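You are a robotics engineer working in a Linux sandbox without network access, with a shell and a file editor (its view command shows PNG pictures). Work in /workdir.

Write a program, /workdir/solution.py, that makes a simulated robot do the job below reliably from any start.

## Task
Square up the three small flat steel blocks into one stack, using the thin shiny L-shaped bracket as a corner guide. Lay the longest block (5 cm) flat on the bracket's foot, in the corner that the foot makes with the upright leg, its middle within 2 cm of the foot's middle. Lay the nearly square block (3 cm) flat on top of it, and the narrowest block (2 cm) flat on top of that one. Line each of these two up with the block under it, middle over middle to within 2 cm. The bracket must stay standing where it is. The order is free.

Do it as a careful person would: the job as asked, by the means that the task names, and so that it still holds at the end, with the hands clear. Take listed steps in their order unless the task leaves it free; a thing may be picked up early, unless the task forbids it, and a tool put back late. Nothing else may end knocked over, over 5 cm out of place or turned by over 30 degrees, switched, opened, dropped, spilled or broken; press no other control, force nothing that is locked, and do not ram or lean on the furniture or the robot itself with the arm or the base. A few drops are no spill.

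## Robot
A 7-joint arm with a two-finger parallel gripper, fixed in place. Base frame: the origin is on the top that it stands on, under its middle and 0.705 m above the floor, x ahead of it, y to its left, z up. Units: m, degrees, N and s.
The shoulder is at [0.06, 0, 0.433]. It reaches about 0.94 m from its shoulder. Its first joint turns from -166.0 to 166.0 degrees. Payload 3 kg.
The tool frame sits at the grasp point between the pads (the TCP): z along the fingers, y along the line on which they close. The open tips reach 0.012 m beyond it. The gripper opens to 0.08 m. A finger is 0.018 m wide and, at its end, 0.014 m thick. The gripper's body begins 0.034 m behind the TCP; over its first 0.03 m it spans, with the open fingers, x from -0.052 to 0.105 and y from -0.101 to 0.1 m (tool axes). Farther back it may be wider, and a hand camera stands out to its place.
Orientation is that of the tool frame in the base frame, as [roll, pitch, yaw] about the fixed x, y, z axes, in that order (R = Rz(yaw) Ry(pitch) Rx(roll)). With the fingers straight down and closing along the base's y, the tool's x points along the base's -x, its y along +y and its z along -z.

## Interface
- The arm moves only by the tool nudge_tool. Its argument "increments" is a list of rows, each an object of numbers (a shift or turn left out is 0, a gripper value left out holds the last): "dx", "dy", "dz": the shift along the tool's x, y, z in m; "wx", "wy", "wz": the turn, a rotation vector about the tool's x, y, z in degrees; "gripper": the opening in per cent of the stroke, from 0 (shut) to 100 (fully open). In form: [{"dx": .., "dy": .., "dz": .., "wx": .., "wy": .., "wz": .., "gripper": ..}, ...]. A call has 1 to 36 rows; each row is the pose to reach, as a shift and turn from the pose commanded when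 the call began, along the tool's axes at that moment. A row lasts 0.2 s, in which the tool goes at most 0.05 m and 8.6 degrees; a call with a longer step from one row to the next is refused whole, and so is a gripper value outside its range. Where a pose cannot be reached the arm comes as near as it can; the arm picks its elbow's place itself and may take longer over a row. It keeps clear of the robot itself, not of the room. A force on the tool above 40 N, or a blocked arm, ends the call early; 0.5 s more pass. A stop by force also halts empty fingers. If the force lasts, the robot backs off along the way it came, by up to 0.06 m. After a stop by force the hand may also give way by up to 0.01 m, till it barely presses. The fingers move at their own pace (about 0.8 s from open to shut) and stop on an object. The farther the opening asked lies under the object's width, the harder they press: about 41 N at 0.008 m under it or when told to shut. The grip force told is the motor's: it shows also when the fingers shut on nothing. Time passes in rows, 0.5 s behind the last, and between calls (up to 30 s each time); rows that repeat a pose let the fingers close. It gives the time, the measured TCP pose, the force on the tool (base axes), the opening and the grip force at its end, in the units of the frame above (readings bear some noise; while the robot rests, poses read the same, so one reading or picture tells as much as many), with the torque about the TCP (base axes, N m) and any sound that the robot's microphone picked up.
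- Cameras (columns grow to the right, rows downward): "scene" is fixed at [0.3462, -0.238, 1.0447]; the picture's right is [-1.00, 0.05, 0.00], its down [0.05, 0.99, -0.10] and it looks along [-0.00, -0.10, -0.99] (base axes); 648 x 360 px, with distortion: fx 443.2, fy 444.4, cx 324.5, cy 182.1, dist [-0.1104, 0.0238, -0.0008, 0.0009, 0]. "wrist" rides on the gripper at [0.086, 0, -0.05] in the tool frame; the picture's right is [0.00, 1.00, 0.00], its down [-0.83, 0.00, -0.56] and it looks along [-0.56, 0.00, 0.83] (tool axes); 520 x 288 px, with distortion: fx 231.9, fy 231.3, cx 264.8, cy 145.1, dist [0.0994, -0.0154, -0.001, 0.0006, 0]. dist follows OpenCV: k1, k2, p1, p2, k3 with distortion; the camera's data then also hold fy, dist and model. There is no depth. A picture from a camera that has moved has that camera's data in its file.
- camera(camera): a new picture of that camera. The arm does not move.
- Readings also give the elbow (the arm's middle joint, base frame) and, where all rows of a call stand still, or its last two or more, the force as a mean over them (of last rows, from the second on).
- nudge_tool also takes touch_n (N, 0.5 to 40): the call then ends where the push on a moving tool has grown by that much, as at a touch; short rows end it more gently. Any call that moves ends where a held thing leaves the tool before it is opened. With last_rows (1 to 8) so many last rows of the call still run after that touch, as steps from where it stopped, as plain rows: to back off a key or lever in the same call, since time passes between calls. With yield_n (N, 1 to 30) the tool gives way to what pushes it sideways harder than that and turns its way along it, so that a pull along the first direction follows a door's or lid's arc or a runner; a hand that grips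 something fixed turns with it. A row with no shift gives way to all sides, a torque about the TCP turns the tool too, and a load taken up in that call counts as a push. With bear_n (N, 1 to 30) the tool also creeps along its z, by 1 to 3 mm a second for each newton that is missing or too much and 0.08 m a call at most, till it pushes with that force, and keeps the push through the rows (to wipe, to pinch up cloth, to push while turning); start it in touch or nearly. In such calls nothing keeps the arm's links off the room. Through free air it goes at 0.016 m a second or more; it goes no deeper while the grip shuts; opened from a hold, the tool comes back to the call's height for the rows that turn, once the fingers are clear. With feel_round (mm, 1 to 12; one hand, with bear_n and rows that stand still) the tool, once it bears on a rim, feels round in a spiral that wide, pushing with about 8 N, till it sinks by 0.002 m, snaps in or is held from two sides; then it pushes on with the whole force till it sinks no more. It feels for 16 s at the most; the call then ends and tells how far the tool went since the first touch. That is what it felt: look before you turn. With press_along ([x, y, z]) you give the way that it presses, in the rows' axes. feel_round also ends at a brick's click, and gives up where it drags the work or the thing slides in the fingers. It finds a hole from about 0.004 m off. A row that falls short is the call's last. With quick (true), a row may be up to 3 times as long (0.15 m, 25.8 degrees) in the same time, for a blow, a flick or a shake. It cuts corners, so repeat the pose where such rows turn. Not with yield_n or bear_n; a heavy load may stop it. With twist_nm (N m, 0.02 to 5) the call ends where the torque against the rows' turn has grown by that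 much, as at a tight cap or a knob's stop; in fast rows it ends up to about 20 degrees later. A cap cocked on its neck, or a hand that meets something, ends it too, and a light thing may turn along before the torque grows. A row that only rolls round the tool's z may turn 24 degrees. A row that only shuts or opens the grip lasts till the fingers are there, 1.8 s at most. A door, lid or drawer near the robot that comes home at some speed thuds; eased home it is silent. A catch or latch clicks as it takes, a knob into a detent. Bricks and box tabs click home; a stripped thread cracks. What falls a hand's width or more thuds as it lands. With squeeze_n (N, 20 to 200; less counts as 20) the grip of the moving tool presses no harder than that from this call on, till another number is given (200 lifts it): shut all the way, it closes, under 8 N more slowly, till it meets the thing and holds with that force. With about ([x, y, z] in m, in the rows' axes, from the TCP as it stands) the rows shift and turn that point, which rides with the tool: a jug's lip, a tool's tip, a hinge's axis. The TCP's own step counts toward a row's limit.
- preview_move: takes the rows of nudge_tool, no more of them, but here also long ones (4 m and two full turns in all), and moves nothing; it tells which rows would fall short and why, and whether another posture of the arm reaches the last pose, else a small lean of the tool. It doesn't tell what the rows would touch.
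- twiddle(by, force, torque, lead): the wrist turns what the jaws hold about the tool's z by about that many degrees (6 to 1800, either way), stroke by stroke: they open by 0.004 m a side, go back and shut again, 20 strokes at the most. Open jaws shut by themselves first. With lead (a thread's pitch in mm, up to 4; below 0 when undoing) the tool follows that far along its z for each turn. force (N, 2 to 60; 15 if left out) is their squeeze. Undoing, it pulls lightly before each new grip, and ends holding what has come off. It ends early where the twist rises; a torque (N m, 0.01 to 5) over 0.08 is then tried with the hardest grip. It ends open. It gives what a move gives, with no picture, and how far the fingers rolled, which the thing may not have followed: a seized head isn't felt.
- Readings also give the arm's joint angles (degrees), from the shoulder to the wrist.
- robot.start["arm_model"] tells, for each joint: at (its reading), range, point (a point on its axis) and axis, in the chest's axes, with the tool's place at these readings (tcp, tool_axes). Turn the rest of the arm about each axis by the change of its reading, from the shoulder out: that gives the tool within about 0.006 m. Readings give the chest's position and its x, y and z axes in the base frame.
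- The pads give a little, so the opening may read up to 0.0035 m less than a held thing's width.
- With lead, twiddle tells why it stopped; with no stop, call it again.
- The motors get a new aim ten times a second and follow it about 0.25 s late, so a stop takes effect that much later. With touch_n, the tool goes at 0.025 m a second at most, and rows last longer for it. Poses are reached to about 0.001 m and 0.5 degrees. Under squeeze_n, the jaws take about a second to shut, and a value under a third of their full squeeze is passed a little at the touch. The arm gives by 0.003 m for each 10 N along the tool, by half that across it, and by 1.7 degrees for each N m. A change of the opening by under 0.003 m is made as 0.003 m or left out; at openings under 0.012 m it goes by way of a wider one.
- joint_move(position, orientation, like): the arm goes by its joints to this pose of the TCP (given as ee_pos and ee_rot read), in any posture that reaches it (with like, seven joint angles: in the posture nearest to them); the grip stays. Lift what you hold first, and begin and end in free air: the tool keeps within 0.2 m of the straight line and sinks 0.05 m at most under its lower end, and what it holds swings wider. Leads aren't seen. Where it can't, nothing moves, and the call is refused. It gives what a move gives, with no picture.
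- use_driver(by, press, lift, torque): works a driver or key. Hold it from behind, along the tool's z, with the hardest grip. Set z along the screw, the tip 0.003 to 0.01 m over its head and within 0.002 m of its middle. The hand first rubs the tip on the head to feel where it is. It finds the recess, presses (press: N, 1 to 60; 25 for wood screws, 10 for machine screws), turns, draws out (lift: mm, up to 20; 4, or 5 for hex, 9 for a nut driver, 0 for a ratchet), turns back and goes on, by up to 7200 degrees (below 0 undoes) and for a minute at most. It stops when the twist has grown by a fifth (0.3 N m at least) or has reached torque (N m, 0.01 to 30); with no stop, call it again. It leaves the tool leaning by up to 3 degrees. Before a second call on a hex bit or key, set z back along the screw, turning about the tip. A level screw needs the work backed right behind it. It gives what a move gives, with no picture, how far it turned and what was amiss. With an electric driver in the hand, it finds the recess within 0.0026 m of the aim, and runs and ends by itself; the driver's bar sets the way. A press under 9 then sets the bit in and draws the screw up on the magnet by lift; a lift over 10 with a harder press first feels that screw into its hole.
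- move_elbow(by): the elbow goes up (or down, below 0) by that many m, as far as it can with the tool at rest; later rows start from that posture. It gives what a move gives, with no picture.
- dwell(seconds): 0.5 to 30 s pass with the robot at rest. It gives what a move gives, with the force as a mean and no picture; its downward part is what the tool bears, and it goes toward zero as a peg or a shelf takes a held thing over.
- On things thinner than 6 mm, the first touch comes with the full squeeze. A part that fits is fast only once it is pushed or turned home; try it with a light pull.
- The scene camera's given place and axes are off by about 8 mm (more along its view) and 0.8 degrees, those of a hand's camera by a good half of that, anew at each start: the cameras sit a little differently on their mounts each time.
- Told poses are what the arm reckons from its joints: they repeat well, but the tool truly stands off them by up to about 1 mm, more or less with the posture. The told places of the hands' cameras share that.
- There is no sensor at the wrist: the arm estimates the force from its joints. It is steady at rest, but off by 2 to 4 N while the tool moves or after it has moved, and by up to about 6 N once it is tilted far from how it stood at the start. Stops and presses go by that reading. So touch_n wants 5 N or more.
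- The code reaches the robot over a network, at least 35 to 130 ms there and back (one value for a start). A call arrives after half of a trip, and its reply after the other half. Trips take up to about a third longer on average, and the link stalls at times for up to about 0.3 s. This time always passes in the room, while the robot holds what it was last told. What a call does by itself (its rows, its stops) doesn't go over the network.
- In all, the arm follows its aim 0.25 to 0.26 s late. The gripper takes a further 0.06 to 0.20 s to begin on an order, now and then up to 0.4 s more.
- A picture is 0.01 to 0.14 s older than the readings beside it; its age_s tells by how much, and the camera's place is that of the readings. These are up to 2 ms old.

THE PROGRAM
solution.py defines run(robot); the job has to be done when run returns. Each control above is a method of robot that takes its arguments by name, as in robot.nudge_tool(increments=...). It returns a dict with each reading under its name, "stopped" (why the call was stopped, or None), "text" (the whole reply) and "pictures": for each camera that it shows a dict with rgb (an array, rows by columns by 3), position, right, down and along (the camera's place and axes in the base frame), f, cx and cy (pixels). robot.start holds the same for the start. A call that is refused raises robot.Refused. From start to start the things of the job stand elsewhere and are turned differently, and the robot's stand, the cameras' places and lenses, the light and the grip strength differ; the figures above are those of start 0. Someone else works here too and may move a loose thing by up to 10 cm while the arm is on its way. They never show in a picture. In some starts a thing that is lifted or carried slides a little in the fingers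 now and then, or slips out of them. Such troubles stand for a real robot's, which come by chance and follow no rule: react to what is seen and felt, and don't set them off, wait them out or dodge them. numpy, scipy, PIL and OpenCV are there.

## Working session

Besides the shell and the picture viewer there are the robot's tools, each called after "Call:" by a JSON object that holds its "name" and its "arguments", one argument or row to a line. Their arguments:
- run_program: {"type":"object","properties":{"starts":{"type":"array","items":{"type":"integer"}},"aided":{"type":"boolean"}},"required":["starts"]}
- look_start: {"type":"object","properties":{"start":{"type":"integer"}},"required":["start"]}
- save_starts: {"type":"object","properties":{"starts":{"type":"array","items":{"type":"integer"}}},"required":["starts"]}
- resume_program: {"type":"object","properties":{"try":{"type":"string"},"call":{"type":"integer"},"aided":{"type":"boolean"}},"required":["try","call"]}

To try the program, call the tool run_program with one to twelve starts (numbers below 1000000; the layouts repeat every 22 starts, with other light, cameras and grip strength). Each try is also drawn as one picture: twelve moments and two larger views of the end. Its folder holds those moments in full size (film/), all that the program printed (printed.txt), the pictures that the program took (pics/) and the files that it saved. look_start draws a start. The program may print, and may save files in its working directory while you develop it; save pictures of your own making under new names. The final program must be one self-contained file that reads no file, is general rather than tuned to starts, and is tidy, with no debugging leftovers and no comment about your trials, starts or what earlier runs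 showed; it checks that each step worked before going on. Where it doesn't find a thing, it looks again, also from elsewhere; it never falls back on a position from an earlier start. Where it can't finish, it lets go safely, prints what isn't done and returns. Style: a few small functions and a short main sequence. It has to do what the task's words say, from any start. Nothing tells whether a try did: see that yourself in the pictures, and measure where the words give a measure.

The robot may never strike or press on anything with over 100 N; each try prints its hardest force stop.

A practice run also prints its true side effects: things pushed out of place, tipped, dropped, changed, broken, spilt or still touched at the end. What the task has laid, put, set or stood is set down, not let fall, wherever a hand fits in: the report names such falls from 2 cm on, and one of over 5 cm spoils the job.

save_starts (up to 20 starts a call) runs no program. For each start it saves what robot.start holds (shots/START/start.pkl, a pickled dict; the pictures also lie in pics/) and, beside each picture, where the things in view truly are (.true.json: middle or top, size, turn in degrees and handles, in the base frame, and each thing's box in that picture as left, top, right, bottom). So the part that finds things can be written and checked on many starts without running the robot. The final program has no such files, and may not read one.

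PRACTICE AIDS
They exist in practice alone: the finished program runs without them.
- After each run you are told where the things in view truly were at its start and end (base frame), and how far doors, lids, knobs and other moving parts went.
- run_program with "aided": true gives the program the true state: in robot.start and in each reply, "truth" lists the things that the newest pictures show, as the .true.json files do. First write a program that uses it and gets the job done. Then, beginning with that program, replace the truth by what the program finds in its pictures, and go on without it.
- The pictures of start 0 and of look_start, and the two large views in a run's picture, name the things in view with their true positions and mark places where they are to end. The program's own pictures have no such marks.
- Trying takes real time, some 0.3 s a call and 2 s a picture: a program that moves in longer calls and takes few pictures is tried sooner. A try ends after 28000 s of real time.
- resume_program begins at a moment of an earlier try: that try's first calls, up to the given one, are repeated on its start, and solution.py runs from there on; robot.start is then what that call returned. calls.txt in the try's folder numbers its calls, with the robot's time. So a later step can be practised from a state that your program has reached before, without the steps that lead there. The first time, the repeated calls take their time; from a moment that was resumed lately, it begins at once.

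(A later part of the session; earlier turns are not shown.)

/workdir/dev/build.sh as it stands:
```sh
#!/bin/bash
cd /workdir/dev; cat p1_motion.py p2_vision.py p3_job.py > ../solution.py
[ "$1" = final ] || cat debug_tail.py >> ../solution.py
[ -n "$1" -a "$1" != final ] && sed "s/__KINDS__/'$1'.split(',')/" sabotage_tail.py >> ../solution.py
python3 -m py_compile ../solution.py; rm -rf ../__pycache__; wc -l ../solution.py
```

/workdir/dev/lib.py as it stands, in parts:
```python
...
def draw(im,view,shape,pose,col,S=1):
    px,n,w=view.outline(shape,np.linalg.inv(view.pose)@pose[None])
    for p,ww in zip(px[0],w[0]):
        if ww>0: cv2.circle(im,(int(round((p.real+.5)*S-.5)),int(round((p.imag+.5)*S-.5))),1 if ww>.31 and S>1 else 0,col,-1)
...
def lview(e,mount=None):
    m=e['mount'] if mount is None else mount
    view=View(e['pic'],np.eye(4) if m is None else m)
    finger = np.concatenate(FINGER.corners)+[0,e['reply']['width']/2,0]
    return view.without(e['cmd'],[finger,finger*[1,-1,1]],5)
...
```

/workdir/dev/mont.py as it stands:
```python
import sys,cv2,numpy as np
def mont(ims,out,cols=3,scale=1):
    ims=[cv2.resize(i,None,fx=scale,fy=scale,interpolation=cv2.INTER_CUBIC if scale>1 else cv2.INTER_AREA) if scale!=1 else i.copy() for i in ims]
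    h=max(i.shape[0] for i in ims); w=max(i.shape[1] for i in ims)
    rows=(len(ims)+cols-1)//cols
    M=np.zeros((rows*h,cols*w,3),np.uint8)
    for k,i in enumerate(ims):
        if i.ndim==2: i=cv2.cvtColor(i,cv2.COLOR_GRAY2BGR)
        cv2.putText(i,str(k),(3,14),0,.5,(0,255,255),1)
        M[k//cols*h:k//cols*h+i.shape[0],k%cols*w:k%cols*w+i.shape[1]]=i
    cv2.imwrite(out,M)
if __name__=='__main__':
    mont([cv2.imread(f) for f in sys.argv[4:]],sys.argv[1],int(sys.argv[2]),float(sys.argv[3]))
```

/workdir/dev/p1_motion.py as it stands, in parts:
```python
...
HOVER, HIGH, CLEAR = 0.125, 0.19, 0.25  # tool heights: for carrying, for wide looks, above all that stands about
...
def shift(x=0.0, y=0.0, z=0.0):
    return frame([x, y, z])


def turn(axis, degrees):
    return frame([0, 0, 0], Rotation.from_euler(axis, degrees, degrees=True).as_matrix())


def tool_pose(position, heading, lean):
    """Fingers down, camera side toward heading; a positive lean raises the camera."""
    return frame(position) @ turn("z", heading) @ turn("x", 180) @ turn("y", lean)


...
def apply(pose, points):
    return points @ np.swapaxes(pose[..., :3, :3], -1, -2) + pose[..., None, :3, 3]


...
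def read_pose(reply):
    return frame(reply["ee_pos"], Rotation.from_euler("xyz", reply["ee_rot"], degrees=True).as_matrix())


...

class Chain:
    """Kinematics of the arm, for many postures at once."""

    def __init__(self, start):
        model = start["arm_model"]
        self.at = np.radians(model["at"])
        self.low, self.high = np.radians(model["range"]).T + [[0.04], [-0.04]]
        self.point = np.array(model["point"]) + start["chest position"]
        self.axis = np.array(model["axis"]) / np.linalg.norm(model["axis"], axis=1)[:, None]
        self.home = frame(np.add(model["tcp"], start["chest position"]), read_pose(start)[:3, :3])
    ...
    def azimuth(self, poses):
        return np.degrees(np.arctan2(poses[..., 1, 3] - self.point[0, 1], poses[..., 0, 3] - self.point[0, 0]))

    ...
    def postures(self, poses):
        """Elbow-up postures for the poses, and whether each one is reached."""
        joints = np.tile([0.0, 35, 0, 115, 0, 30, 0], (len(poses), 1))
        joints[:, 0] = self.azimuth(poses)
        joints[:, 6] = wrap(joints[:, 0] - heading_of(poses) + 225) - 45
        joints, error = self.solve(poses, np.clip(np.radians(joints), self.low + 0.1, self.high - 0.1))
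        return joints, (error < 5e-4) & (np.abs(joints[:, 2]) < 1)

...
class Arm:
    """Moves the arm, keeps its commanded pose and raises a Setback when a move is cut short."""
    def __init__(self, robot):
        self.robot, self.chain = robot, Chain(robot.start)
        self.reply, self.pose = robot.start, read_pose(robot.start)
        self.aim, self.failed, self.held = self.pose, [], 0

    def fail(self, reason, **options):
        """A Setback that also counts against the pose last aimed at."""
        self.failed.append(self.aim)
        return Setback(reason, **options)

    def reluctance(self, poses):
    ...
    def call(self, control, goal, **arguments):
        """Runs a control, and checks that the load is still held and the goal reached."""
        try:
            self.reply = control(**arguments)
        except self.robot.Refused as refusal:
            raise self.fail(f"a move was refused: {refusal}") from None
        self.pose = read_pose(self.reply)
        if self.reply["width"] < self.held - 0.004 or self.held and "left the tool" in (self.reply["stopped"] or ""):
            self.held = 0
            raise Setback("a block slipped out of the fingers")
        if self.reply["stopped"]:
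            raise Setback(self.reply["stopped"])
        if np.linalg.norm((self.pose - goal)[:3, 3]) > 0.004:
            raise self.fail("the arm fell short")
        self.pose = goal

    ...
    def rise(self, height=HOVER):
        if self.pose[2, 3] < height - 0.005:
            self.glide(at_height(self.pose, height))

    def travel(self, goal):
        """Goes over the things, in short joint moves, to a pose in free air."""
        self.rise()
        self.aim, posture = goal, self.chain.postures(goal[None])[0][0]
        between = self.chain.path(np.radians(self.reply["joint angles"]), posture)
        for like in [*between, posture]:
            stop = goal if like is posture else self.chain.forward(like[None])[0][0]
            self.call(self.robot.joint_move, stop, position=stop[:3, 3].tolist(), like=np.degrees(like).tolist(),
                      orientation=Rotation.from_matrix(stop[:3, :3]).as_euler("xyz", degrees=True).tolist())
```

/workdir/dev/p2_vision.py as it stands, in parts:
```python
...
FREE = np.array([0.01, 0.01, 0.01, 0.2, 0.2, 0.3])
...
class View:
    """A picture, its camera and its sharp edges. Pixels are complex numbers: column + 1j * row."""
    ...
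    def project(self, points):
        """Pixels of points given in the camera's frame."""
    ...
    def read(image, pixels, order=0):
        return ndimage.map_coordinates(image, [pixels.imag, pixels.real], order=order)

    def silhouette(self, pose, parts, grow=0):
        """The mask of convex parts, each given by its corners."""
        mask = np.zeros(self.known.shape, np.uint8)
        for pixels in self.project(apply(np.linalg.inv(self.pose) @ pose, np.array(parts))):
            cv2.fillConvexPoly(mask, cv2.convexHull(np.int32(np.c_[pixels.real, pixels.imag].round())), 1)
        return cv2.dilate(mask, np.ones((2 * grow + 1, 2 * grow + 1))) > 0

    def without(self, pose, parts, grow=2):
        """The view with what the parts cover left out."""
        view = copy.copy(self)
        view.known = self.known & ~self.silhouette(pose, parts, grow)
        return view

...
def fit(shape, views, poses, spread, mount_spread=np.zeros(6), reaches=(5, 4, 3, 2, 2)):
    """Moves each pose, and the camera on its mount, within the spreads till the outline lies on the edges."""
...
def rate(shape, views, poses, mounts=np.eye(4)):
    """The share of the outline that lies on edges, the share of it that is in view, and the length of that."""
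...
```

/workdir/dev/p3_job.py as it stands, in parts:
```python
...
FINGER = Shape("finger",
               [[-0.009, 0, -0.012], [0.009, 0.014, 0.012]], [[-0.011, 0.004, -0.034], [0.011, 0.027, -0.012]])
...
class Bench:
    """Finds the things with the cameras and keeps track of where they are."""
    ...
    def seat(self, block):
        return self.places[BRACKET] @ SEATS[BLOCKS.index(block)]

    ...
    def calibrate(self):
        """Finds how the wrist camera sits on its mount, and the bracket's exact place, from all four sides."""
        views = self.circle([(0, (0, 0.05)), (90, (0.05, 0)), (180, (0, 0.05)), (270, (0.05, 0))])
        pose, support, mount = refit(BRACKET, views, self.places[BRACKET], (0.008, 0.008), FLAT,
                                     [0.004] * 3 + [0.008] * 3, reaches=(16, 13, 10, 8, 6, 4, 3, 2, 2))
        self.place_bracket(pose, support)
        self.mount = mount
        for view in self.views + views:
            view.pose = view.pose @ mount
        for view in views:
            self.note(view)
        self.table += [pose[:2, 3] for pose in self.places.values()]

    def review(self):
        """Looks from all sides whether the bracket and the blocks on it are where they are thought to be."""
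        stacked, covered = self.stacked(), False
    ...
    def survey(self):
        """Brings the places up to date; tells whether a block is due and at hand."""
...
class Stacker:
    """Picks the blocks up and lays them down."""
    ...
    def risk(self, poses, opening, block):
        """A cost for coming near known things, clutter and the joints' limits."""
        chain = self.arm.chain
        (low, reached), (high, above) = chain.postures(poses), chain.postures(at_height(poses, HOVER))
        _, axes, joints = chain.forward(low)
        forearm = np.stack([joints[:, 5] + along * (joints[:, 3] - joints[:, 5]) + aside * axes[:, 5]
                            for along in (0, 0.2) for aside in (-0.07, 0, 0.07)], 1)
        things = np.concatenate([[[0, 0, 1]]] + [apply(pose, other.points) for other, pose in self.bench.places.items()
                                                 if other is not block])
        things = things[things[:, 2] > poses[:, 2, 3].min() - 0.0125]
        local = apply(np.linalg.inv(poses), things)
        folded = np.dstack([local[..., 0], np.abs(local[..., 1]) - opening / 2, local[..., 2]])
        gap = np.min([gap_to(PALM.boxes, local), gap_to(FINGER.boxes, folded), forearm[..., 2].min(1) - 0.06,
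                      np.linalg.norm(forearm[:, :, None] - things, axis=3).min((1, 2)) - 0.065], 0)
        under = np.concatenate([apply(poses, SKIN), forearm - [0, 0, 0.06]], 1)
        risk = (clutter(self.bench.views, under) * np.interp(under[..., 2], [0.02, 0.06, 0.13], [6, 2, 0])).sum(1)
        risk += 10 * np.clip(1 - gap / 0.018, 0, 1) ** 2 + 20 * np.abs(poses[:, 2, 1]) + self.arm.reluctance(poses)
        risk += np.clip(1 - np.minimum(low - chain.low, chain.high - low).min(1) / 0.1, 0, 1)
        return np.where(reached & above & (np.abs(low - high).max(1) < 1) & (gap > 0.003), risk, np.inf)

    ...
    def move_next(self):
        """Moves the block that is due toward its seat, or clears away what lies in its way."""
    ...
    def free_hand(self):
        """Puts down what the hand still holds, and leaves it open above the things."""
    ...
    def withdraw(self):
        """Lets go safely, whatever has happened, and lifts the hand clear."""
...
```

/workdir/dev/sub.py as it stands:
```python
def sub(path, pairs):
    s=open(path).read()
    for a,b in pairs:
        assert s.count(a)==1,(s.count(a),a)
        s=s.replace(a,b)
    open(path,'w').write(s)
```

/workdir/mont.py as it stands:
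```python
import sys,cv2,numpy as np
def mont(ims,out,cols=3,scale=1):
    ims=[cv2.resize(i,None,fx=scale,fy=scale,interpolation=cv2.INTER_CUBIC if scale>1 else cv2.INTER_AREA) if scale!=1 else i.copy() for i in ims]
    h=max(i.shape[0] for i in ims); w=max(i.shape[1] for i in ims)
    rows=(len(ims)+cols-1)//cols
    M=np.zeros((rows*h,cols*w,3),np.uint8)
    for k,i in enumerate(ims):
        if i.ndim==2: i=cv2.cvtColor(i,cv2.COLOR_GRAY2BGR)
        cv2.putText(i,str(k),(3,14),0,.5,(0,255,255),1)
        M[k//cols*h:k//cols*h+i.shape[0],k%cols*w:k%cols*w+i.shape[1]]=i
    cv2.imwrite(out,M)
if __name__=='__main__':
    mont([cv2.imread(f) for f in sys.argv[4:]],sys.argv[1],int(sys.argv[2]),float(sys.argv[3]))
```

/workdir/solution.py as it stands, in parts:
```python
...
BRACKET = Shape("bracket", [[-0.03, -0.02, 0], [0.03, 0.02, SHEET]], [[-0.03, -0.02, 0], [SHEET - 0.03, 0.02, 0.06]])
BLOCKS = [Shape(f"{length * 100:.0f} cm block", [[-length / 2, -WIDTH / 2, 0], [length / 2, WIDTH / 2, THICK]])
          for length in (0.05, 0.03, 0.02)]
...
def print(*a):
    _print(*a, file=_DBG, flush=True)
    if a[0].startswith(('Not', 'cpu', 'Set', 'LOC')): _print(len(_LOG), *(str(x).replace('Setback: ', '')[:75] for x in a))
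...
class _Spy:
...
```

```bash
cd /workdir/dev; python3 - <<'E'
from sub import sub
sub('p1_motion.py', [
('''class Chain:
''', '''class Refusal(Setback):
    """The robot has turned a move down."""


class Chain:
'''),
('''        self.aim, self.failed, self.held = self.pose, [], 0
''', '''        self.aim, self.failed, self.held = self.pose, [], 0
        self.roomy = self.pose  # a place at mid reach, where the hand can turn freely
'''),
('''            raise self.fail(f"a move was refused: {refusal}") from None
''', '''            self.failed.append(self.aim)
            raise Refusal(f"a move was refused: {refusal}") from None
'''),
('''    def travel(self, goal):
        """Goes over the things, in short joint moves, to a pose in free air."""
        self.rise()
        self.aim, posture = goal, self.chain.postures(goal[None])[0][0]
        between''', '''    def swing(self, goal):
        """Follows a straight line in short joint moves."""
        posture = self.chain.postures(goal[None])[0][0]
        between'''),
('''.as_euler("xyz", degrees=True).tolist())
''', '''.as_euler("xyz", degrees=True).tolist())

    def travel(self, goal):
        """Goes over the things to a pose in free air; if the arm finds no way, the hand is turned at mid reach."""
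        self.rise()
        self.aim = goal
        with contextlib.suppress(Refusal):
            return self.swing(goal)
        for roll in self.reply["joint angles"][6], np.degrees(self.chain.postures(goal[None])[0][0, 6]):
            self.swing(tool_pose(self.roomy[:3, 3], self.chain.azimuth(self.roomy) - roll, 0))
        self.swing(goal)
'''),
])
sub('p3_job.py', [
('''        self.table += [pose[:2, 3] for pose in self.places.values()]
''', '''        self.table += [pose[:2, 3] for pose in self.places.values()]
        middle = np.mean(self.table, 0)
        self.arm.roomy = shift(*0.55 * middle / np.linalg.norm(middle), HOVER)
'''),
('''        risk += np.clip(1 - np.minimum(low - chain.low, chain.high - low).min(1) / 0.1, 0, 1)
''', '''        risk += np.clip(1 - np.min([low - chain.low, chain.high - low, chain.high - high], (0, 2)) / 0.1, 0, 1)
'''),
])
E
grep -n "def travel" -B10 -A12 p1_motion.py
./build.sh; cat >> ../solution.py <<'E'
def run(robot):
    robot = _Spy(robot)
    arm = Arm(robot); bench = Bench(arm); st = Stacker(arm, bench)
    bench.mount = np.eye(4); arm.roomy = shift(0.546, 0.065, HOVER)
    bench.places[BRACKET] = shift(0.769, 0.047) @ turn('z', -147)
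    bench.places[BLOCKS[0]] = bench.seat(BLOCKS[0])
    bench.places[BLOCKS[2]] = shift(0.572, 0.078) @ turn('z', -126)
    bench.table += [np.array(p) for p in ([0.879, 0.083], [0.769, 0.047], [0.421, 0.105], [0.572, 0.078])]
    bench.tumbled.add(BLOCKS[1]); bench.traces[BLOCKS[1]] = np.array([0.321, 0.039])
    for _ in range(25):
        try:
            st.free_hand()
            if not bench.survey(): break
            st.move_next()
        except Setback as s: print(f'Setback: {s}')
    st.withdraw()
E
```

```text
226-
227-    def swing(self, goal):
228-        """Follows a straight line in short joint moves."""
229-        posture = self.chain.postures(goal[None])[0][0]
230-        between = self.chain.path(np.radians(self.reply["joint angles"]), posture)
231-        for like in [*between, posture]:
232-            stop = goal if like is posture else self.chain.forward(like[None])[0][0]
233-            self.call(self.robot.joint_move, stop, position=stop[:3, 3].tolist(), like=np.degrees(like).tolist(),
234-                      orientation=Rotation.from_matrix(stop[:3, :3]).as_euler("xyz", degrees=True).tolist())
235-
236:    def travel(self, goal):
237-        """Goes over the things to a pose in free air; if the arm finds no way, the hand is turned at mid reach."""
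238-        self.rise()
239-        self.aim = goal
240-        with contextlib.suppress(Refusal):
241-            return self.swing(goal)
242-        for roll in self.reply["joint angles"][6], np.degrees(self.chain.postures(goal[None])[0][0, 6]):
243-            self.swing(tool_pose(self.roomy[:3, 3], self.chain.azimuth(self.roomy) - roll, 0))
244-        self.swing(goal)
1086 ../solution.py
```

Call:
{"name": "resume_program", "arguments": {
  "try": "031_start409",
  "call": 120,
  "aided": true
}}

```text
start 409: the program ran to its end; ended at 1011 s after 490 calls; force stops 0; side effects: none; picture: runs/040_start409/film.png
truly, at the start (base frame, m): 50 mm gauge block middle [0.879, 0.083, 0.005], turned 32.0 degrees; angle bracket middle [0.769, 0.047, 0.03], turned -147.0 degrees; 30 mm gauge block middle [0.421, 0.105, 0.005], turned 87.0 degrees; 20 mm gauge block middle [0.572, 0.078, 0.005], turned -126.0 degrees
truly, at the end (base frame, m): 50 mm gauge block middle [0.771, 0.048, 0.007], turned 33.0 degrees; angle bracket middle [0.769, 0.047, 0.03], turned -147.0 degrees; 30 mm gauge block middle [0.77, 0.047, 0.016], turned 33.0 degrees; 20 mm gauge block middle [0.406, 0.139, 0.005], turned -70.0 degrees
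truly, parts that move: turntable switch slides from 0 (shut) to 18 (open) mm: 0 at the start, 0 to 0 on the way, 0 at the end; turntable plate turns from 0 (shut) to 360 (open) degrees: 0 at the start, 0 to 0 on the way, 0 at the end; battery latch turns from 0 (shut) to 90 (open) degrees: 0 at the start, 0 to 0 on the way, 0 at the end; scanner power key slides from 0 (shut) to 2 (open) mm: -0 at the start, -0 to -0 on the way, -0 at the end; scanner scan key slides from 0 (shut) to 2 (open) mm: -0 at the start, -0 to -0 on the way, -0 at the end; lens shutter slides from 0 (shut) to 34 (open) mm: 0 at the start, 0 to 0 on the way, 0 at the end; laptop enter key slides from 0 (shut) to 2 (open) mm: -0 at the start, -0 to -0 on the way, -0 at the end; laptop space key slides from 0 (shut) to 2 (open) mm: -0 at the start, -0 to -0 on the way, -0 at the end
3 LOCATE 3 cm block [0.3190 0.0419 0.0126] yaw -90.8 tilt 89 support 0.79
3 LOCATED up -0.01 [-0.07, -0.31]
5 the 3 cm block is not where it was
9 LOCATE 3 cm block [0.3240 0.0343 0.0122] yaw 57.5 tilt 90 support 0.77
9 LOCATED up 0.00 [0.0, -0.29]
9 a move was refused: it found no way there; nothing moved
11 a block slipped out of the fingers
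19 LOCATE 3 cm block [0.3238 0.0592 -0.0019] yaw -61.9 tilt 2 support 0.72
19 LOCATED up -1.00 [0.0, -1.73]
21 the 3 cm block is not where it was
25 LOCATE 3 cm block [0.3235 0.0599 -0.0018] yaw -61.9 tilt 2 support 0.83
25 LOCATED up -1.00 [0.0, -1.42]
35 LOCATE 3 cm block [0.4004 0.0336 0.0155] yaw -0.7 tilt 89 support 0.81
35 LOCATED up 0.01 [0.19, -0.42]
45 LOCATE 3 cm block [0.4409 0.0387 -0.0009] yaw 1.4 tilt 3 support 0.88
45 LOCATED up 1.00 [1.65, 0.0]
47 a block slipped out of the fingers
55 LOCATE 3 cm block [0.4978 0.0162 0.0000] yaw 7.8 tilt 0 support 0.83
55 LOCATED up -1.00 [0.0, -1.44]
65 LOCATE 3 cm block [0.6305 0.0569 -0.0017] yaw -59.7 tilt 1 support 0.90
65 LOCATED up 1.00 [1.47, 0.0]
82 a block slipped out of the fingers
90 LOCATE 2 cm block [0.6616 0.0898 -0.0014] yaw -105.6 tilt 5 support 0.92
90 LOCATED up -1.00 [0.0, -1.55]
92 a block slipped out of the fingers
100 LOCATE 2 cm block [0.4479 0.0394 0.0093] yaw 45.9 tilt 89 support 0.33
104 LOCATE 2 cm block [0.4067 0.1379 -0.0011] yaw -70.6 tilt 4 support 0.61
107 LOCATE 2 cm block [-0.0750 0.4248 0.0221] yaw -87.3 tilt 4 support 0.66
117 LOCATE 2 cm block [0.4065 0.1382 -0.0016] yaw -70.8 tilt 1 support 0.61
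```

```bash
grep -v -E "^ +(seen|refit|pic)|^EDGE" /workdir/runs/040_start409/debug.txt | cut -c1-250
```

```text
REFUSED from [ 17.   3. -13. 172. -39.  17.  36.] [0.313 0.028 0.148] to [ 37.  17. -48. 172. -74. -12.  41.] [0.295 0.023 0.131] h -156 lean 1 aim [0.293 0.021 0.125] h -147 lean 0
REFUSED from [ 15.  17. -17. 164. -44.  -4. -36.] [0.388 0.037 0.125] to [ 40.  22. -49. 169. -71. -17.  22.] [0.312 0.024 0.125] h -138 lean -1 aim [0.293 0.021 0.125] h -147 lean 0
LOCATE 3 cm block [0.3190 0.0419 0.0126] yaw -90.8 tilt 89 support 0.79
LOCATED up -0.01 [-0.07, -0.31]
PLAN 3 cm block from [0.3237 0.0342 0.0127] yaw 89.2 to [0.3978 0.0361 0.0157] yaw 60.0 aside False span 0.035 lean 40 offset [ 0.006 -0.   ] cost 12.56
Setback: the 3 cm block is not where it was
LOCATE 3 cm block [0.3240 0.0343 0.0122] yaw 57.5 tilt 90 support 0.77
LOCATED up 0.00 [0.0, -0.29]
PLAN 3 cm block from [0.3240 0.0343 0.0122] yaw -122.5 to [0.3207 0.0396 0.0026] yaw -30.0 aside False span 0.035 lean -40 offset [0.0144 0.    ] cost 8.20
REFUSED from [115.  51. -39. 171.  48.  -2. -94.] [0.317 0.048 0.125] to [121.  59. -32. 170.  60.  -5. -80.] [0.316 0.048 0.125] h -59 lean 48 aim [0.316 0.048 0.125] h -59 lean 48
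REFUSED from [118.  53. -49. 167.  39.  15. -82.] [0.327 0.049 0.125] to [121.  59. -32. 170.  60.  -5. -80.] [0.316 0.048 0.125] h -59 lean 48 aim [0.316 0.048 0.125] h -59 lean 48
Setback: a move was refused: it found no way there; nothing moved
PLAN 3 cm block from [0.3240 0.0343 0.0122] yaw 57.5 to [0.3978 0.0439 0.0157] yaw 120.0 aside False span 0.035 lean -60 offset [-0.006 -0.   ] cost 14.30
     lower touch=False z 0.0182 goal 0.0182 F [0.5, 0.6, 0.9]
RAMP from [0.327 0.029 0.018] need [0. 0. 0.] got [0. 0.]
     STOP nudge_tool 305.4 [0.3275, 0.0295, 0.0878] stopped in row 4: the held thing left the tool; the commanded pose is now the measured one None
Setback: a block slipped out of the fingers
REVIEW 1 [array([ 0.3, -0.9,  0. ])]
LOCATE 3 cm block [0.3238 0.0592 -0.0019] yaw -61.9 tilt 2 support 0.72
LOCATED up -1.00 [0.0, -1.73]
PLAN 3 cm block from [0.3237 0.0595 0.0070] yaw -61.9 to [0.4000 0.0355 0.0157] yaw 90.0 aside False span 0.035 lean 30 offset [ 0.006 -0.   ] cost 5.56
Setback: the 3 cm block is not where it was
LOCATE 3 cm block [0.3235 0.0599 -0.0018] yaw -61.9 tilt 2 support 0.83
LOCATED up -1.00 [0.0, -1.42]
PLAN 3 cm block from [0.3237 0.0596 0.0072] yaw -61.9 to [0.4000 0.0355 0.0182] yaw -0.0 aside False span 0.030 lean 30 offset [ 0.    -0.007] cost 5.06
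     lower touch=True z 0.0162 goal 0.0141 F [-1.8, 0.0, 2.4]
RAMP from [0.329 0.063 0.016] need [0. 0. 0.] got [0. 0.]
RAMP from [0.4   0.029 0.026] need [0. 0. 0.] got [0. 0.]
     lower touch=True z 0.0253 goal 0.0208 F [0.4, 2.3, 2.5]
REVIEW 1 [array([ 0.3, -0.7,  0. ])]
LOCATE 3 cm block [0.4004 0.0336 0.0155] yaw -0.7 tilt 89 support 0.81
LOCATED up 0.01 [0.19, -0.42]
PLAN 3 cm block from [0.4004 0.0336 0.0155] yaw 179.3 to [0.4400 0.0385 0.0060] yaw -180.0 aside False span 0.030 lean -50 offset [0.    0.007] cost 4.25
     lower touch=False z 0.0227 goal 0.0227 F [-2.0, 1.3, -0.1]
RAMP from [0.401 0.049 0.023] need [-0.    -0.018  0.   ] got [ 0.013 -0.019]
RAMP from [0.44  0.037 0.023] need [-0.    -0.007  0.   ] got [-0.    -0.007]
     lower touch=True z 0.0222 goal 0.0180 F [-0.8, 2.2, 1.3]
REVIEW 1 [array([0.5, 0.4, 0. ])]
LOCATE 3 cm block [0.4409 0.0387 -0.0009] yaw 1.4 tilt 3 support 0.88
LOCATED up 1.00 [1.65, 0.0]
PLAN 3 cm block from [0.4409 0.0387 -0.0009] yaw -178.6 to [0.7714 0.0476 0.0115] yaw 32.2 aside False span 0.035 lean 20 offset [-0.006  0.   ] cost 1.80
     lower touch=False z 0.0146 goal 0.0146 F [-0.6, 1.6, 1.7]
RAMP from [0.445 0.039 0.015] need [-0.    -0.012  0.   ] got [ 0.008 -0.012]
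RAMP from [0.758 0.039 0.027] need [-0.    -0.017  0.   ] got [-0.012 -0.017]
     STOP joint_move 532.0 [0.5083, 0.0175, 0.121] the held thing left the tool; the commanded pose is now the measured one None
Setback: a block slipped out of the fingers
REVIEW 1 [array([ 0.6, -1.1,  0. ])]
LOCATE 3 cm block [0.4978 0.0162 0.0000] yaw 7.8 tilt 0 support 0.83
LOCATED up -1.00 [0.0, -1.44]
PLAN 3 cm block from [0.4978 0.0162 0.0090] yaw 7.8 to [0.6378 0.0439 0.0157] yaw -60.0 aside False span 0.035 lean 30 offset [ 0.006 -0.   ] cost 4.06
     lower touch=False z 0.0159 goal 0.0159 F [0.8, 1.0, 1.3]
RAMP from [0.508 0.021 0.016] need [0. 0. 0.] got [0. 0.]
RAMP from [0.635 0.049 0.022] need [-0.    -0.025  0.   ] got [ 0.017 -0.026]
     lower touch=True z 0.0298 goal 0.0273 F [-1.7, 1.5, -2.3]
     lower touch=True z 0.0329 goal 0.0173 F [4.6, -3.7, 3.3]
REVIEW 1 [array([ 0.3, -1.3,  0. ])]
LOCATE 3 cm block [0.6305 0.0569 -0.0017] yaw -59.7 tilt 1 support 0.90
LOCATED up 1.00 [1.47, 0.0]
PLAN 3 cm block from [0.6305 0.0569 -0.0017] yaw 120.3 to [0.7717 0.0470 0.0115] yaw 33.0 aside False span 0.035 lean 20 offset [-0.006  0.   ] cost 0.30
     lower touch=False z 0.0137 goal 0.0137 F [-2.0, 2.0, 3.6]
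RAMP from [0.632 0.053 0.014] need [-0.    -0.029  0.   ] got [-0.021 -0.029]
RAMP from [0.758 0.038 0.027] need [-0.    -0.016  0.   ] got [-0.012 -0.016]
RAMP from [0.755 0.036 0.026] need [-0.    -0.014  0.   ] got [-0.    -0.014]
     lower touch=True z 0.0272 goal 0.0215 F [-0.2, 0.5, 1.0]
REVIEW 1 [array([ 1. , -0.7,  0. ]), array([6.3, 0.3, 0. ])]
PLAN 3 cm block from [0.7663 0.0437 0.0115] yaw 32.6 to [0.7714 0.0473 0.0115] yaw 32.8 aside False span 0.035 lean 20 offset [0. 0.] cost 0.00
     lower touch=False z 0.0269 goal 0.0269 F [-0.3, 2.1, 1.2]
RAMP from [0.766 0.044 0.027] need [-0.    -0.022  0.   ] got [-0.    -0.022]
RAMP from [0.763 0.042 0.027] need [-0.   -0.02  0.  ] got [-0.   -0.02]
RAMP from [0.763 0.042 0.027] need [-0.   -0.02  0.  ] got [-0.   -0.02]
     lower touch=True z 0.0270 goal 0.0219 F [-0.5, 0.6, -0.5]
REVIEW 2 [array([ 0.4, -1.5,  0. ]), array([ 1.3, -0.9,  0. ])]
PLAN 2 cm block from [0.5726 0.0781 0.0000] yaw 54.5 to [0.7716 0.0468 0.0205] yaw 33.2 aside False span 0.035 lean 30 offset [-0.004  0.   ] cost 0.55
     lower touch=False z 0.0159 goal 0.0159 F [-0.6, 2.3, -0.1]
RAMP from [0.57  0.076 0.016] need [-0.001 -0.051  0.   ] got [-0.001 -0.051]
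RAMP from [0.76  0.039 0.036] need [-0.    -0.017  0.   ] got [-0.012 -0.017]
     STOP joint_move 763.3 [0.6384, 0.0192, 0.125] the held thing left the tool; the commanded pose is now the measured one None
Setback: a block slipped out of the fingers
REVIEW 2 [array([ 0.2, -0.7,  0. ]), array([ 1.3, -0.1, -0. ])]
LOCATE 2 cm block [0.6616 0.0898 -0.0014] yaw -105.6 tilt 5 support 0.92
LOCATED up -1.00 [0.0, -1.55]
PLAN 2 cm block from [0.6619 0.0905 0.0075] yaw 74.4 to [0.3178 0.0361 0.0182] yaw -30.0 aside False span 0.020 lean 20 offset [ 0.     -0.0168] cost 13.26
     lower touch=True z 0.0172 goal 0.0140 F [0.8, 0.3, 1.5]
RAMP from [0.644 0.096 0.017] need [-0.002 -0.071  0.   ] got [-0.002 -0.071]
RAMP from [0.315 0.032 0.036] need [-0.    -0.003  0.   ] got [0. 0.]
     STOP joint_move 818.6 [0.5019, 0.0251, 0.1199] the held thing left the tool; the commanded pose is now the measured one None
Setback: a block slipped out of the fingers
REVIEW 2 [array([ 0.1, -0.6,  0. ]), array([ 1.7, -0.1, -0. ])]
LOCATE 2 cm block [0.4479 0.0394 0.0093] yaw 45.9 tilt 89 support 0.33
LOCATE 2 cm block [0.4067 0.1379 -0.0011] yaw -70.6 tilt 4 support 0.61
REFUSED from [ 103.   19.    2.  155.   -7.    6. -190.] [-0.057  0.371  0.125] to [111.  16.   0. 162.   0.   2.  79.] [-0.067  0.325  0.125] h -147 lean 0 aim [-0.067  0.325  0.125] h -147 lean 0
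REFUSED from [103.  14.   1. 169.   7.  -4.  58.] [-0.006  0.299  0.125] to [111.  16.   0. 162.   0.   2.  79.] [-0.067  0.325  0.125] h -147 lean 0 aim [-0.067  0.325  0.125] h -147 lean 0
LOCATE 2 cm block [-0.0750 0.4248 0.0221] yaw -87.3 tilt 4 support 0.66
LOCATE 2 cm block [0.4065 0.1382 -0.0016] yaw -70.8 tilt 1 support 0.61
```

```bash
cd /workdir/dev; sed -n '/pic 96 /,$p' /workdir/runs/040_start409/debug.txt | cut -c1-260; cat > /tmp/v.py <<'E'
exec(open('/workdir/dev/lib.py').read())
L=pickle.load(open('/workdir/runs/040_start409/log.pkl','rb'))
fs=[]
for i in (100,101,102,103,113,114):
    e=L[i]; v=lview(e); p=shift(0.4065,0.1382)@turn('z',-70.7)
    c=v.project(apply(np.linalg.inv(v.pose),p[None,:3,3]))[0]
    im=np.pad(v.rgb,((60,60),(60,60),(0,0)))[int(c.imag):int(c.imag)+120,int(c.real):int(c.real)+120]
    if im.shape[:2]!=(120,120): continue
    print(i,rate(BLOCKS[2],[v],fit(BLOCKS[2],[v],p[None],FREE)[0]))
    cv2.imwrite(f'/tmp/c{i}.png',cv2.resize(im[...,::-1],None,fx=3.5,fy=3.5,interpolation=cv2.INTER_CUBIC)); fs.append(f'/tmp/c{i}.png')
print(fs)
import subprocess; subprocess.run(['python3','mont.py','/tmp/m.png','3','1',*fs])
E
python3 /tmp/v.py
```

```text
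  pic 96 t=840.5 at [0.46  0.091 0.19 ] h 123 lean 0 ['look_at', 'follow', 'find']
     seen [('2 cm block', '[0.4068 0.1365 0.0000] yaw -71.7', '0.67 0.60', False)]
  pic 97 t=843.9 at [0.474 0.007 0.125] h -147 lean 0 ['look_at', 'follow', 'find']
     seen [('2 cm block', '[0.4064 0.1350 0.0000] yaw -69.1', '0.72 1.00', False)]
  pic 98 t=847.0 at [ 0.52  -0.003  0.125] h -57 lean 0 ['look_at', 'follow', 'find']
     seen [('2 cm block', '[0.4083 0.1361 0.0000] yaw 107.2', '0.69 1.00', False)]
  pic 99 t=849.7 at [0.53  0.043 0.125] h 33 lean 0 ['look_at', 'follow', 'find']
     seen [('2 cm block', '[0.4090 0.1362 0.0000] yaw -70.7', '0.51 1.00', False)]
LOCATE 2 cm block [0.4479 0.0394 0.0093] yaw 45.9 tilt 89 support 0.33
  pic 100 t=852.5 at [0.472 0.179 0.19 ] h 33 lean 0 ['look_at', 'follow', 'find']
     seen [('2 cm block', '[-0.0390 0.3426 0.0000] yaw 0.7', '0.62 0.83', False)]
  pic 101 t=859.9 at [0.389 0.165 0.125] h 123 lean 0 ['look_at', 'follow', 'find']
  pic 102 t=863.1 at [0.378 0.118 0.125] h -147 lean 0 ['look_at', 'follow', 'find']
     seen [('2 cm block', '[0.4055 0.1379 0.0000] yaw -69.1', '0.77 1.00', False)]
  pic 103 t=866.2 at [0.425 0.108 0.125] h -57 lean 0 ['look_at', 'follow', 'find']
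     seen [('2 cm block', '[0.4071 0.1377 0.0000] yaw -69.0', '0.83 1.00', False)]
LOCATE 2 cm block [0.4067 0.1379 -0.0011] yaw -70.6 tilt 4 support 0.61
  pic 104 t=873.0 at [-0.037  0.339  0.19 ] h -57 lean 20 ['look_at', 'follow', 'find']
  pic 105 t=877.1 at [-0.011  0.361  0.125] h 33 lean 0 ['look_at', 'follow', 'find']
  pic 106 t=880.1 at [-0.057  0.371  0.125] h 123 lean 0 ['look_at', 'follow', 'find']
REFUSED from [ 103.   19.    2.  155.   -7.    6. -190.] [-0.057  0.371  0.125] to [111.  16.   0. 162.   0.   2.  79.] [-0.067  0.325  0.125] h -147 lean 0 aim [-0.067  0.325  0.125] h -147 lean 0
REFUSED from [103.  14.   1. 169.   7.  -4.  58.] [-0.006  0.299  0.125] to [111.  16.   0. 162.   0.   2.  79.] [-0.067  0.325  0.125] h -147 lean 0 aim [-0.067  0.325  0.125] h -147 lean 0
LOCATE 2 cm block [-0.0750 0.4248 0.0221] yaw -87.3 tilt 4 support 0.66
  pic 107 t=904.5 at [0.337 0.692 0.19 ] h 123 lean 0 ['look_at', 'find', 'survey']
     seen [('2 cm block', '[0.4134 0.5783 0.0000] yaw -86.2', '0.52 1.00', False), ('2 cm block', '[0.3377 0.5872 0.0000] yaw -0.2', '0.45 1.00', False)]
  pic 108 t=908.9 at [0.522 0.593 0.25 ] h -127 lean 0 ['look_at', 'find', 'survey']
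     seen [('2 cm block', '[0.7555 0.7215 0.0000] yaw -54.6', '0.57 1.00', False), ('2 cm block', '[0.7049 0.5485 0.0000] yaw -4.5', '0.53 1.00', False), ('2 cm block', '[0.3259 0.7136 0.0000] yaw -88.5', '0.42 1.00', False), ('2 cm block', '[0.3907 0.6206 0.0
  pic 109 t=912.9 at [0.65  0.602 0.25 ] h -17 lean 35 ['look_at', 'find', 'survey']
     seen [('2 cm block', '[0.7719 0.7955 0.0000] yaw -23.8', '0.63 1.00', False)]
  pic 110 t=918.1 at [0.325 0.472 0.25 ] h 93 lean 0 ['look_at', 'find', 'survey']
  pic 111 t=925.5 at [0.517 0.666 0.25 ] h -157 lean -15 ['look_at', 'find', 'survey']
     seen [('2 cm block', '[1.0062 0.6121 0.0000] yaw -92.7', '0.53 1.00', False)]
  pic 112 t=931.9 at [0.453 0.083 0.19 ] h -47 lean 0 ['look_at', 'find', 'survey']
     seen [('2 cm block', '[0.4059 0.1373 0.0000] yaw -68.3', '0.67 1.00', False)]
  pic 113 t=932.9 at [0.459 0.08  0.19 ] h -47 lean 0 ['look_at', 'follow', 'find']
     seen [('2 cm block', '[0.4059 0.1373 0.0000] yaw -69.6', '0.76 1.00', False)]
  pic 114 t=935.6 at [0.431 0.16  0.125] h 43 lean 0 ['look_at', 'follow', 'find']
  pic 115 t=942.8 at [0.383 0.162 0.125] h 133 lean 0 ['look_at', 'follow', 'find']
  pic 116 t=946.0 at [0.381 0.115 0.125] h -137 lean 0 ['look_at', 'follow', 'find']
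     seen [('2 cm block', '[0.4060 0.1373 0.0000] yaw -67.5', '0.71 1.00', False)]
LOCATE 2 cm block [0.4065 0.1382 -0.0016] yaw -70.8 tilt 1 support 0.61
  pic 117 t=952.8 at [0.826 0.079 0.19 ] h 63 lean 0 ['look_at', 'find', 'survey']
     seen [('2 cm block', '[0.5523 0.1668 0.0000] yaw 89.8', '0.57 0.55', False)]
  pic 118 t=957.0 at [0.453 0.15  0.19 ] h 173 lean 0 ['look_at', 'find', 'survey']
     seen [('2 cm block', '[0.4060 0.1371 0.0000] yaw -70.7', '0.88 1.00', False)]
  pic 119 t=961.2 at [ 0.547 -0.066  0.19 ] h -77 lean 0 ['look_at', 'find', 'survey']
     seen [('2 cm block', '[0.4069 0.1367 0.0000] yaw -68.2', '0.71 1.00', False)]
  pic 120 t=964.3 at [0.794 0.142 0.19 ] h 33 lean 20 ['look_at', 'find', 'survey']
  pic 121 t=971.9 at [0.397 0.013 0.19 ] h 143 lean 20 ['look_at', 'find', 'survey']
     seen [('2 cm block', '[0.4050 0.1364 0.0000] yaw -69.3', '0.83 1.00', False)]
  pic 122 t=974.9 at [0.637 0.066 0.19 ] h -107 lean 0 ['look_at', 'find', 'survey']
  pic 123 t=978.5 at [0.738 0.014 0.19 ] h 3 lean 0 ['look_at', 'find', 'survey']
     seen [('2 cm block', '[0.4079 0.1354 0.0000] yaw -71.9', '0.61 1.00', False)]
  pic 124 t=982.8 at [0.293 0.214 0.19 ] h 73 lean 0 ['look_at', 'find', 'survey']
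  pic 125 t=988.4 at [0.343 0.217 0.19 ] h -137 lean 0 ['look_at', 'find', 'survey']
     seen [('2 cm block', '[0.4060 0.1397 0.0000] yaw -70.0', '0.64 1.00', False)]
  pic 126 t=994.3 at [ 0.794 -0.122  0.19 ] h -27 lean 20 ['look_at', 'find', 'survey']
     seen [('2 cm block', '[0.8264 0.2045 0.0000] yaw 92.5', '0.50 0.58', False)]
  pic 127 t=998.1 at [0.341 0.148 0.19 ] h 63 lean -15 ['look_at', 'find', 'survey']
  pic 128 t=1004.2 at [0.454 0.253 0.19 ] h -167 lean 0 ['look_at', 'find', 'survey']
  pic 129 t=1009.8 at [ 0.702 -0.186  0.19 ] h -57 lean 0 ['look_at', 'find', 'survey']Traceback (most recent call last):
  File "/tmp/v.py", line 2, in <module>
    L=pickle.load(open('/workdir/runs/040_start409/log.pkl','rb'))
                  ~~~~^^^^^^^^^^^^^^^^^^^^^^^^^^^^^^^^^^^^^^^^^^^
FileNotFoundError: [Errno 2] No such file or directory: '/workdir/runs/040_start409/log.pkl'
```

View /tmp/m.png

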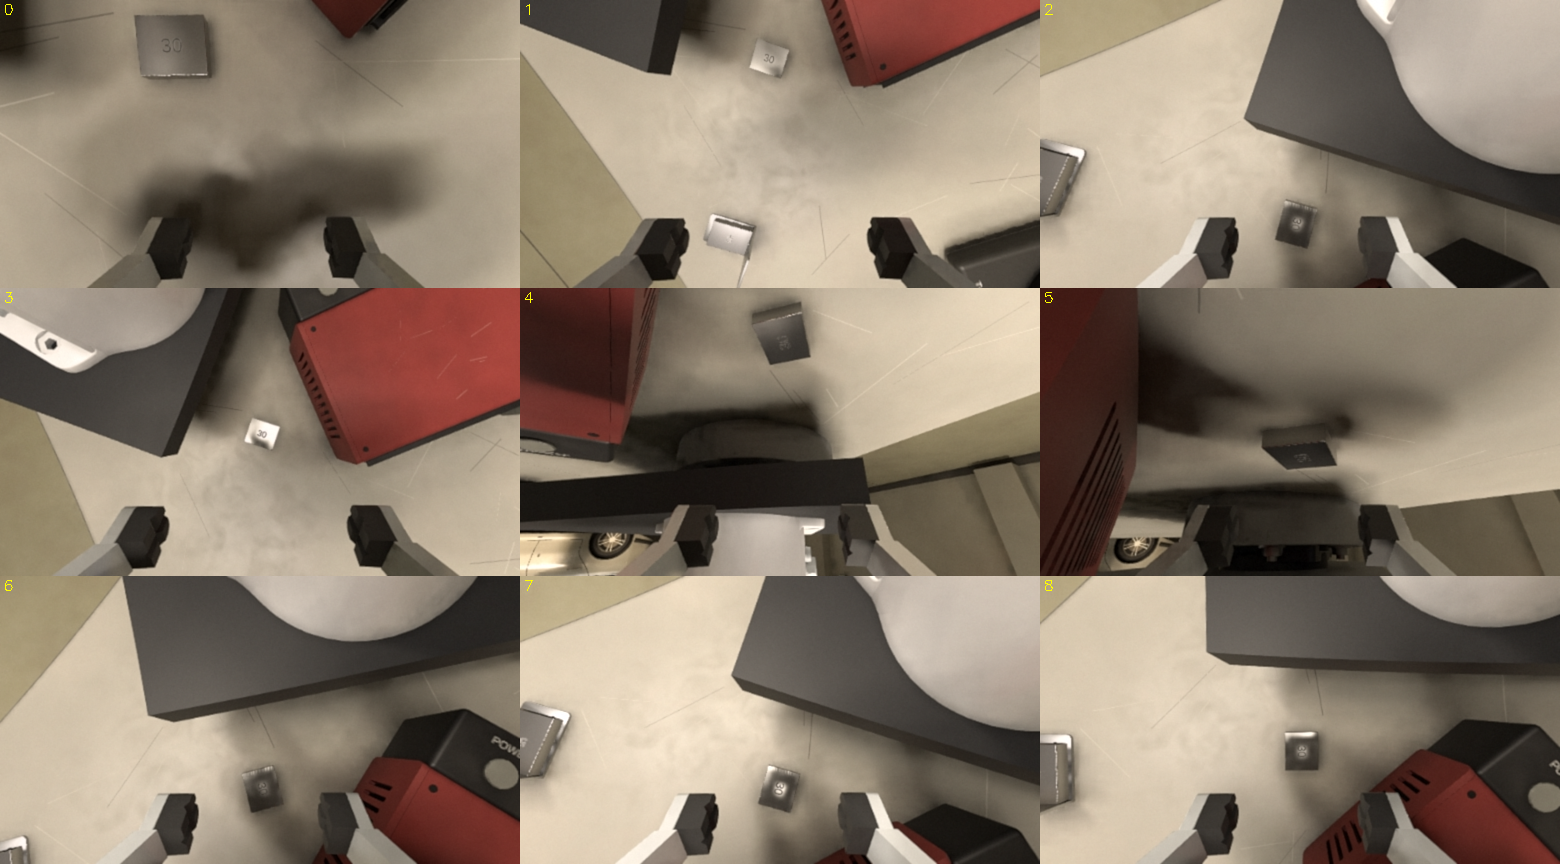

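```bash
cd /workdir/dev; rm /tmp/m.png; ls /workdir/runs/040_start409/pics | grep -c wrist.png; ls /workdir/runs/040_start409/pics | grep wrist.png | tail -3; f=$(ls /workdir/runs/040_start409/pics/*wrist.json | tail -1); cat $f; cat >> lib.py <<'E'
def pic_views(run):
    """views from a run's pics folder (fingers taken as fully open)"""
    eye=np.linalg.inv(read_pose(_st0))@View(_st0['pictures']['wrist']).pose
    out=[]
    for f in sorted(glob.glob(f'/workdir/runs/{run}/pics/*_wrist.json'),key=lambda f:int(f.split('/')[-1].split('_')[0])):
        out.append((f,eye))
    return out
def load_view(item):
    f,eye=item; d=json.load(open(f)); d['rgb']=cv2.imread(f[:-5]+'.png')[...,::-1].copy()
    v=View(d); finger=np.concatenate(FINGER.corners)+[0,0.04,0]
    return v.without(v.pose@np.linalg.inv(eye),[finger,finger*[1,-1,1]],5)
_st0=pickle.load(open('/workdir/shots/0/start.pkl','rb'))
E
cat > /tmp/v.py <<'E'
exec(open('/workdir/dev/lib.py').read())
P=pic_views('040_start409'); off=len(P)-130; print(off)
fs=[]
for i in (100,101,102,103,113,114,115,116):
    v=load_view(P[i+off]); p=shift(0.4065,0.1382)@turn('z',-70.7)
    ring=v.silhouette(p,BLOCKS[2].corners,12)&~v.silhouette(p,BLOCKS[2].corners,5)
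    print(i,v.pose[:3,3],rate(BLOCKS[2],[v],fit(BLOCKS[2],[v],p[None],FREE*.2)[0]),'bare',(v.bare*v.known)[ring].sum()/(1+v.known[ring].sum()))
    im=v.rgb.copy(); draw(im,v,BLOCKS[2],p,(0,255,0))
    cv2.imwrite(f'/tmp/c{i}.png',im[...,::-1]); fs.append(f'/tmp/c{i}.png')
import subprocess; subprocess.run(['python3','mont.py','/tmp/m.png','3','1',*fs])
E
python3 /tmp/v.py
```

```text
131
662_wrist.png
664_wrist.png
667_wrist.png
{"position": [0.7488, -0.2578, 0.2409], "right": [-0.8403, -0.542, 0.0037], "down": [-0.4475, 0.6975, 0.5597], "along": [-0.3059, 0.4686, -0.8287], "f": 231.9, "cx": 264.8, "cy": 145.1, "fy": 231.3, "dist": [0.0994, -0.0154, -0.001, 0.0006, 0], "model": "radial", "age_s": 0.019}1
100 [0.54 0.23 0.24] (array([0.42]), array([1.]), array([35.81])) bare 0.45660989456609896
101 [0.34 0.24 0.18] (array([0.29]), array([1.]), array([37.63])) bare 0.6141479099678456
102 [0.31 0.07 0.18] (array([0.84]), array([1.]), array([35.13])) bare 0.760079312623926
103 [0.47 0.04 0.18] (array([0.9]), array([1.]), array([37.58])) bare 0.7373935821872953
113 [0.52 0.02 0.24] (array([0.84]), array([1.]), array([38.06])) bare 0.7009767092411721
114 [0.49 0.22 0.18] (array([0.26]), array([1.]), array([35.97])) bare 0.36188702669149597
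115 [0.33 0.23 0.18] (array([0.44]), array([1.]), array([37.44])) bare 0.6860254083484574
116 [0.32 0.06 0.17] (array([0.77]), array([1.]), array([35.83])) bare 0.7113594040968343
```

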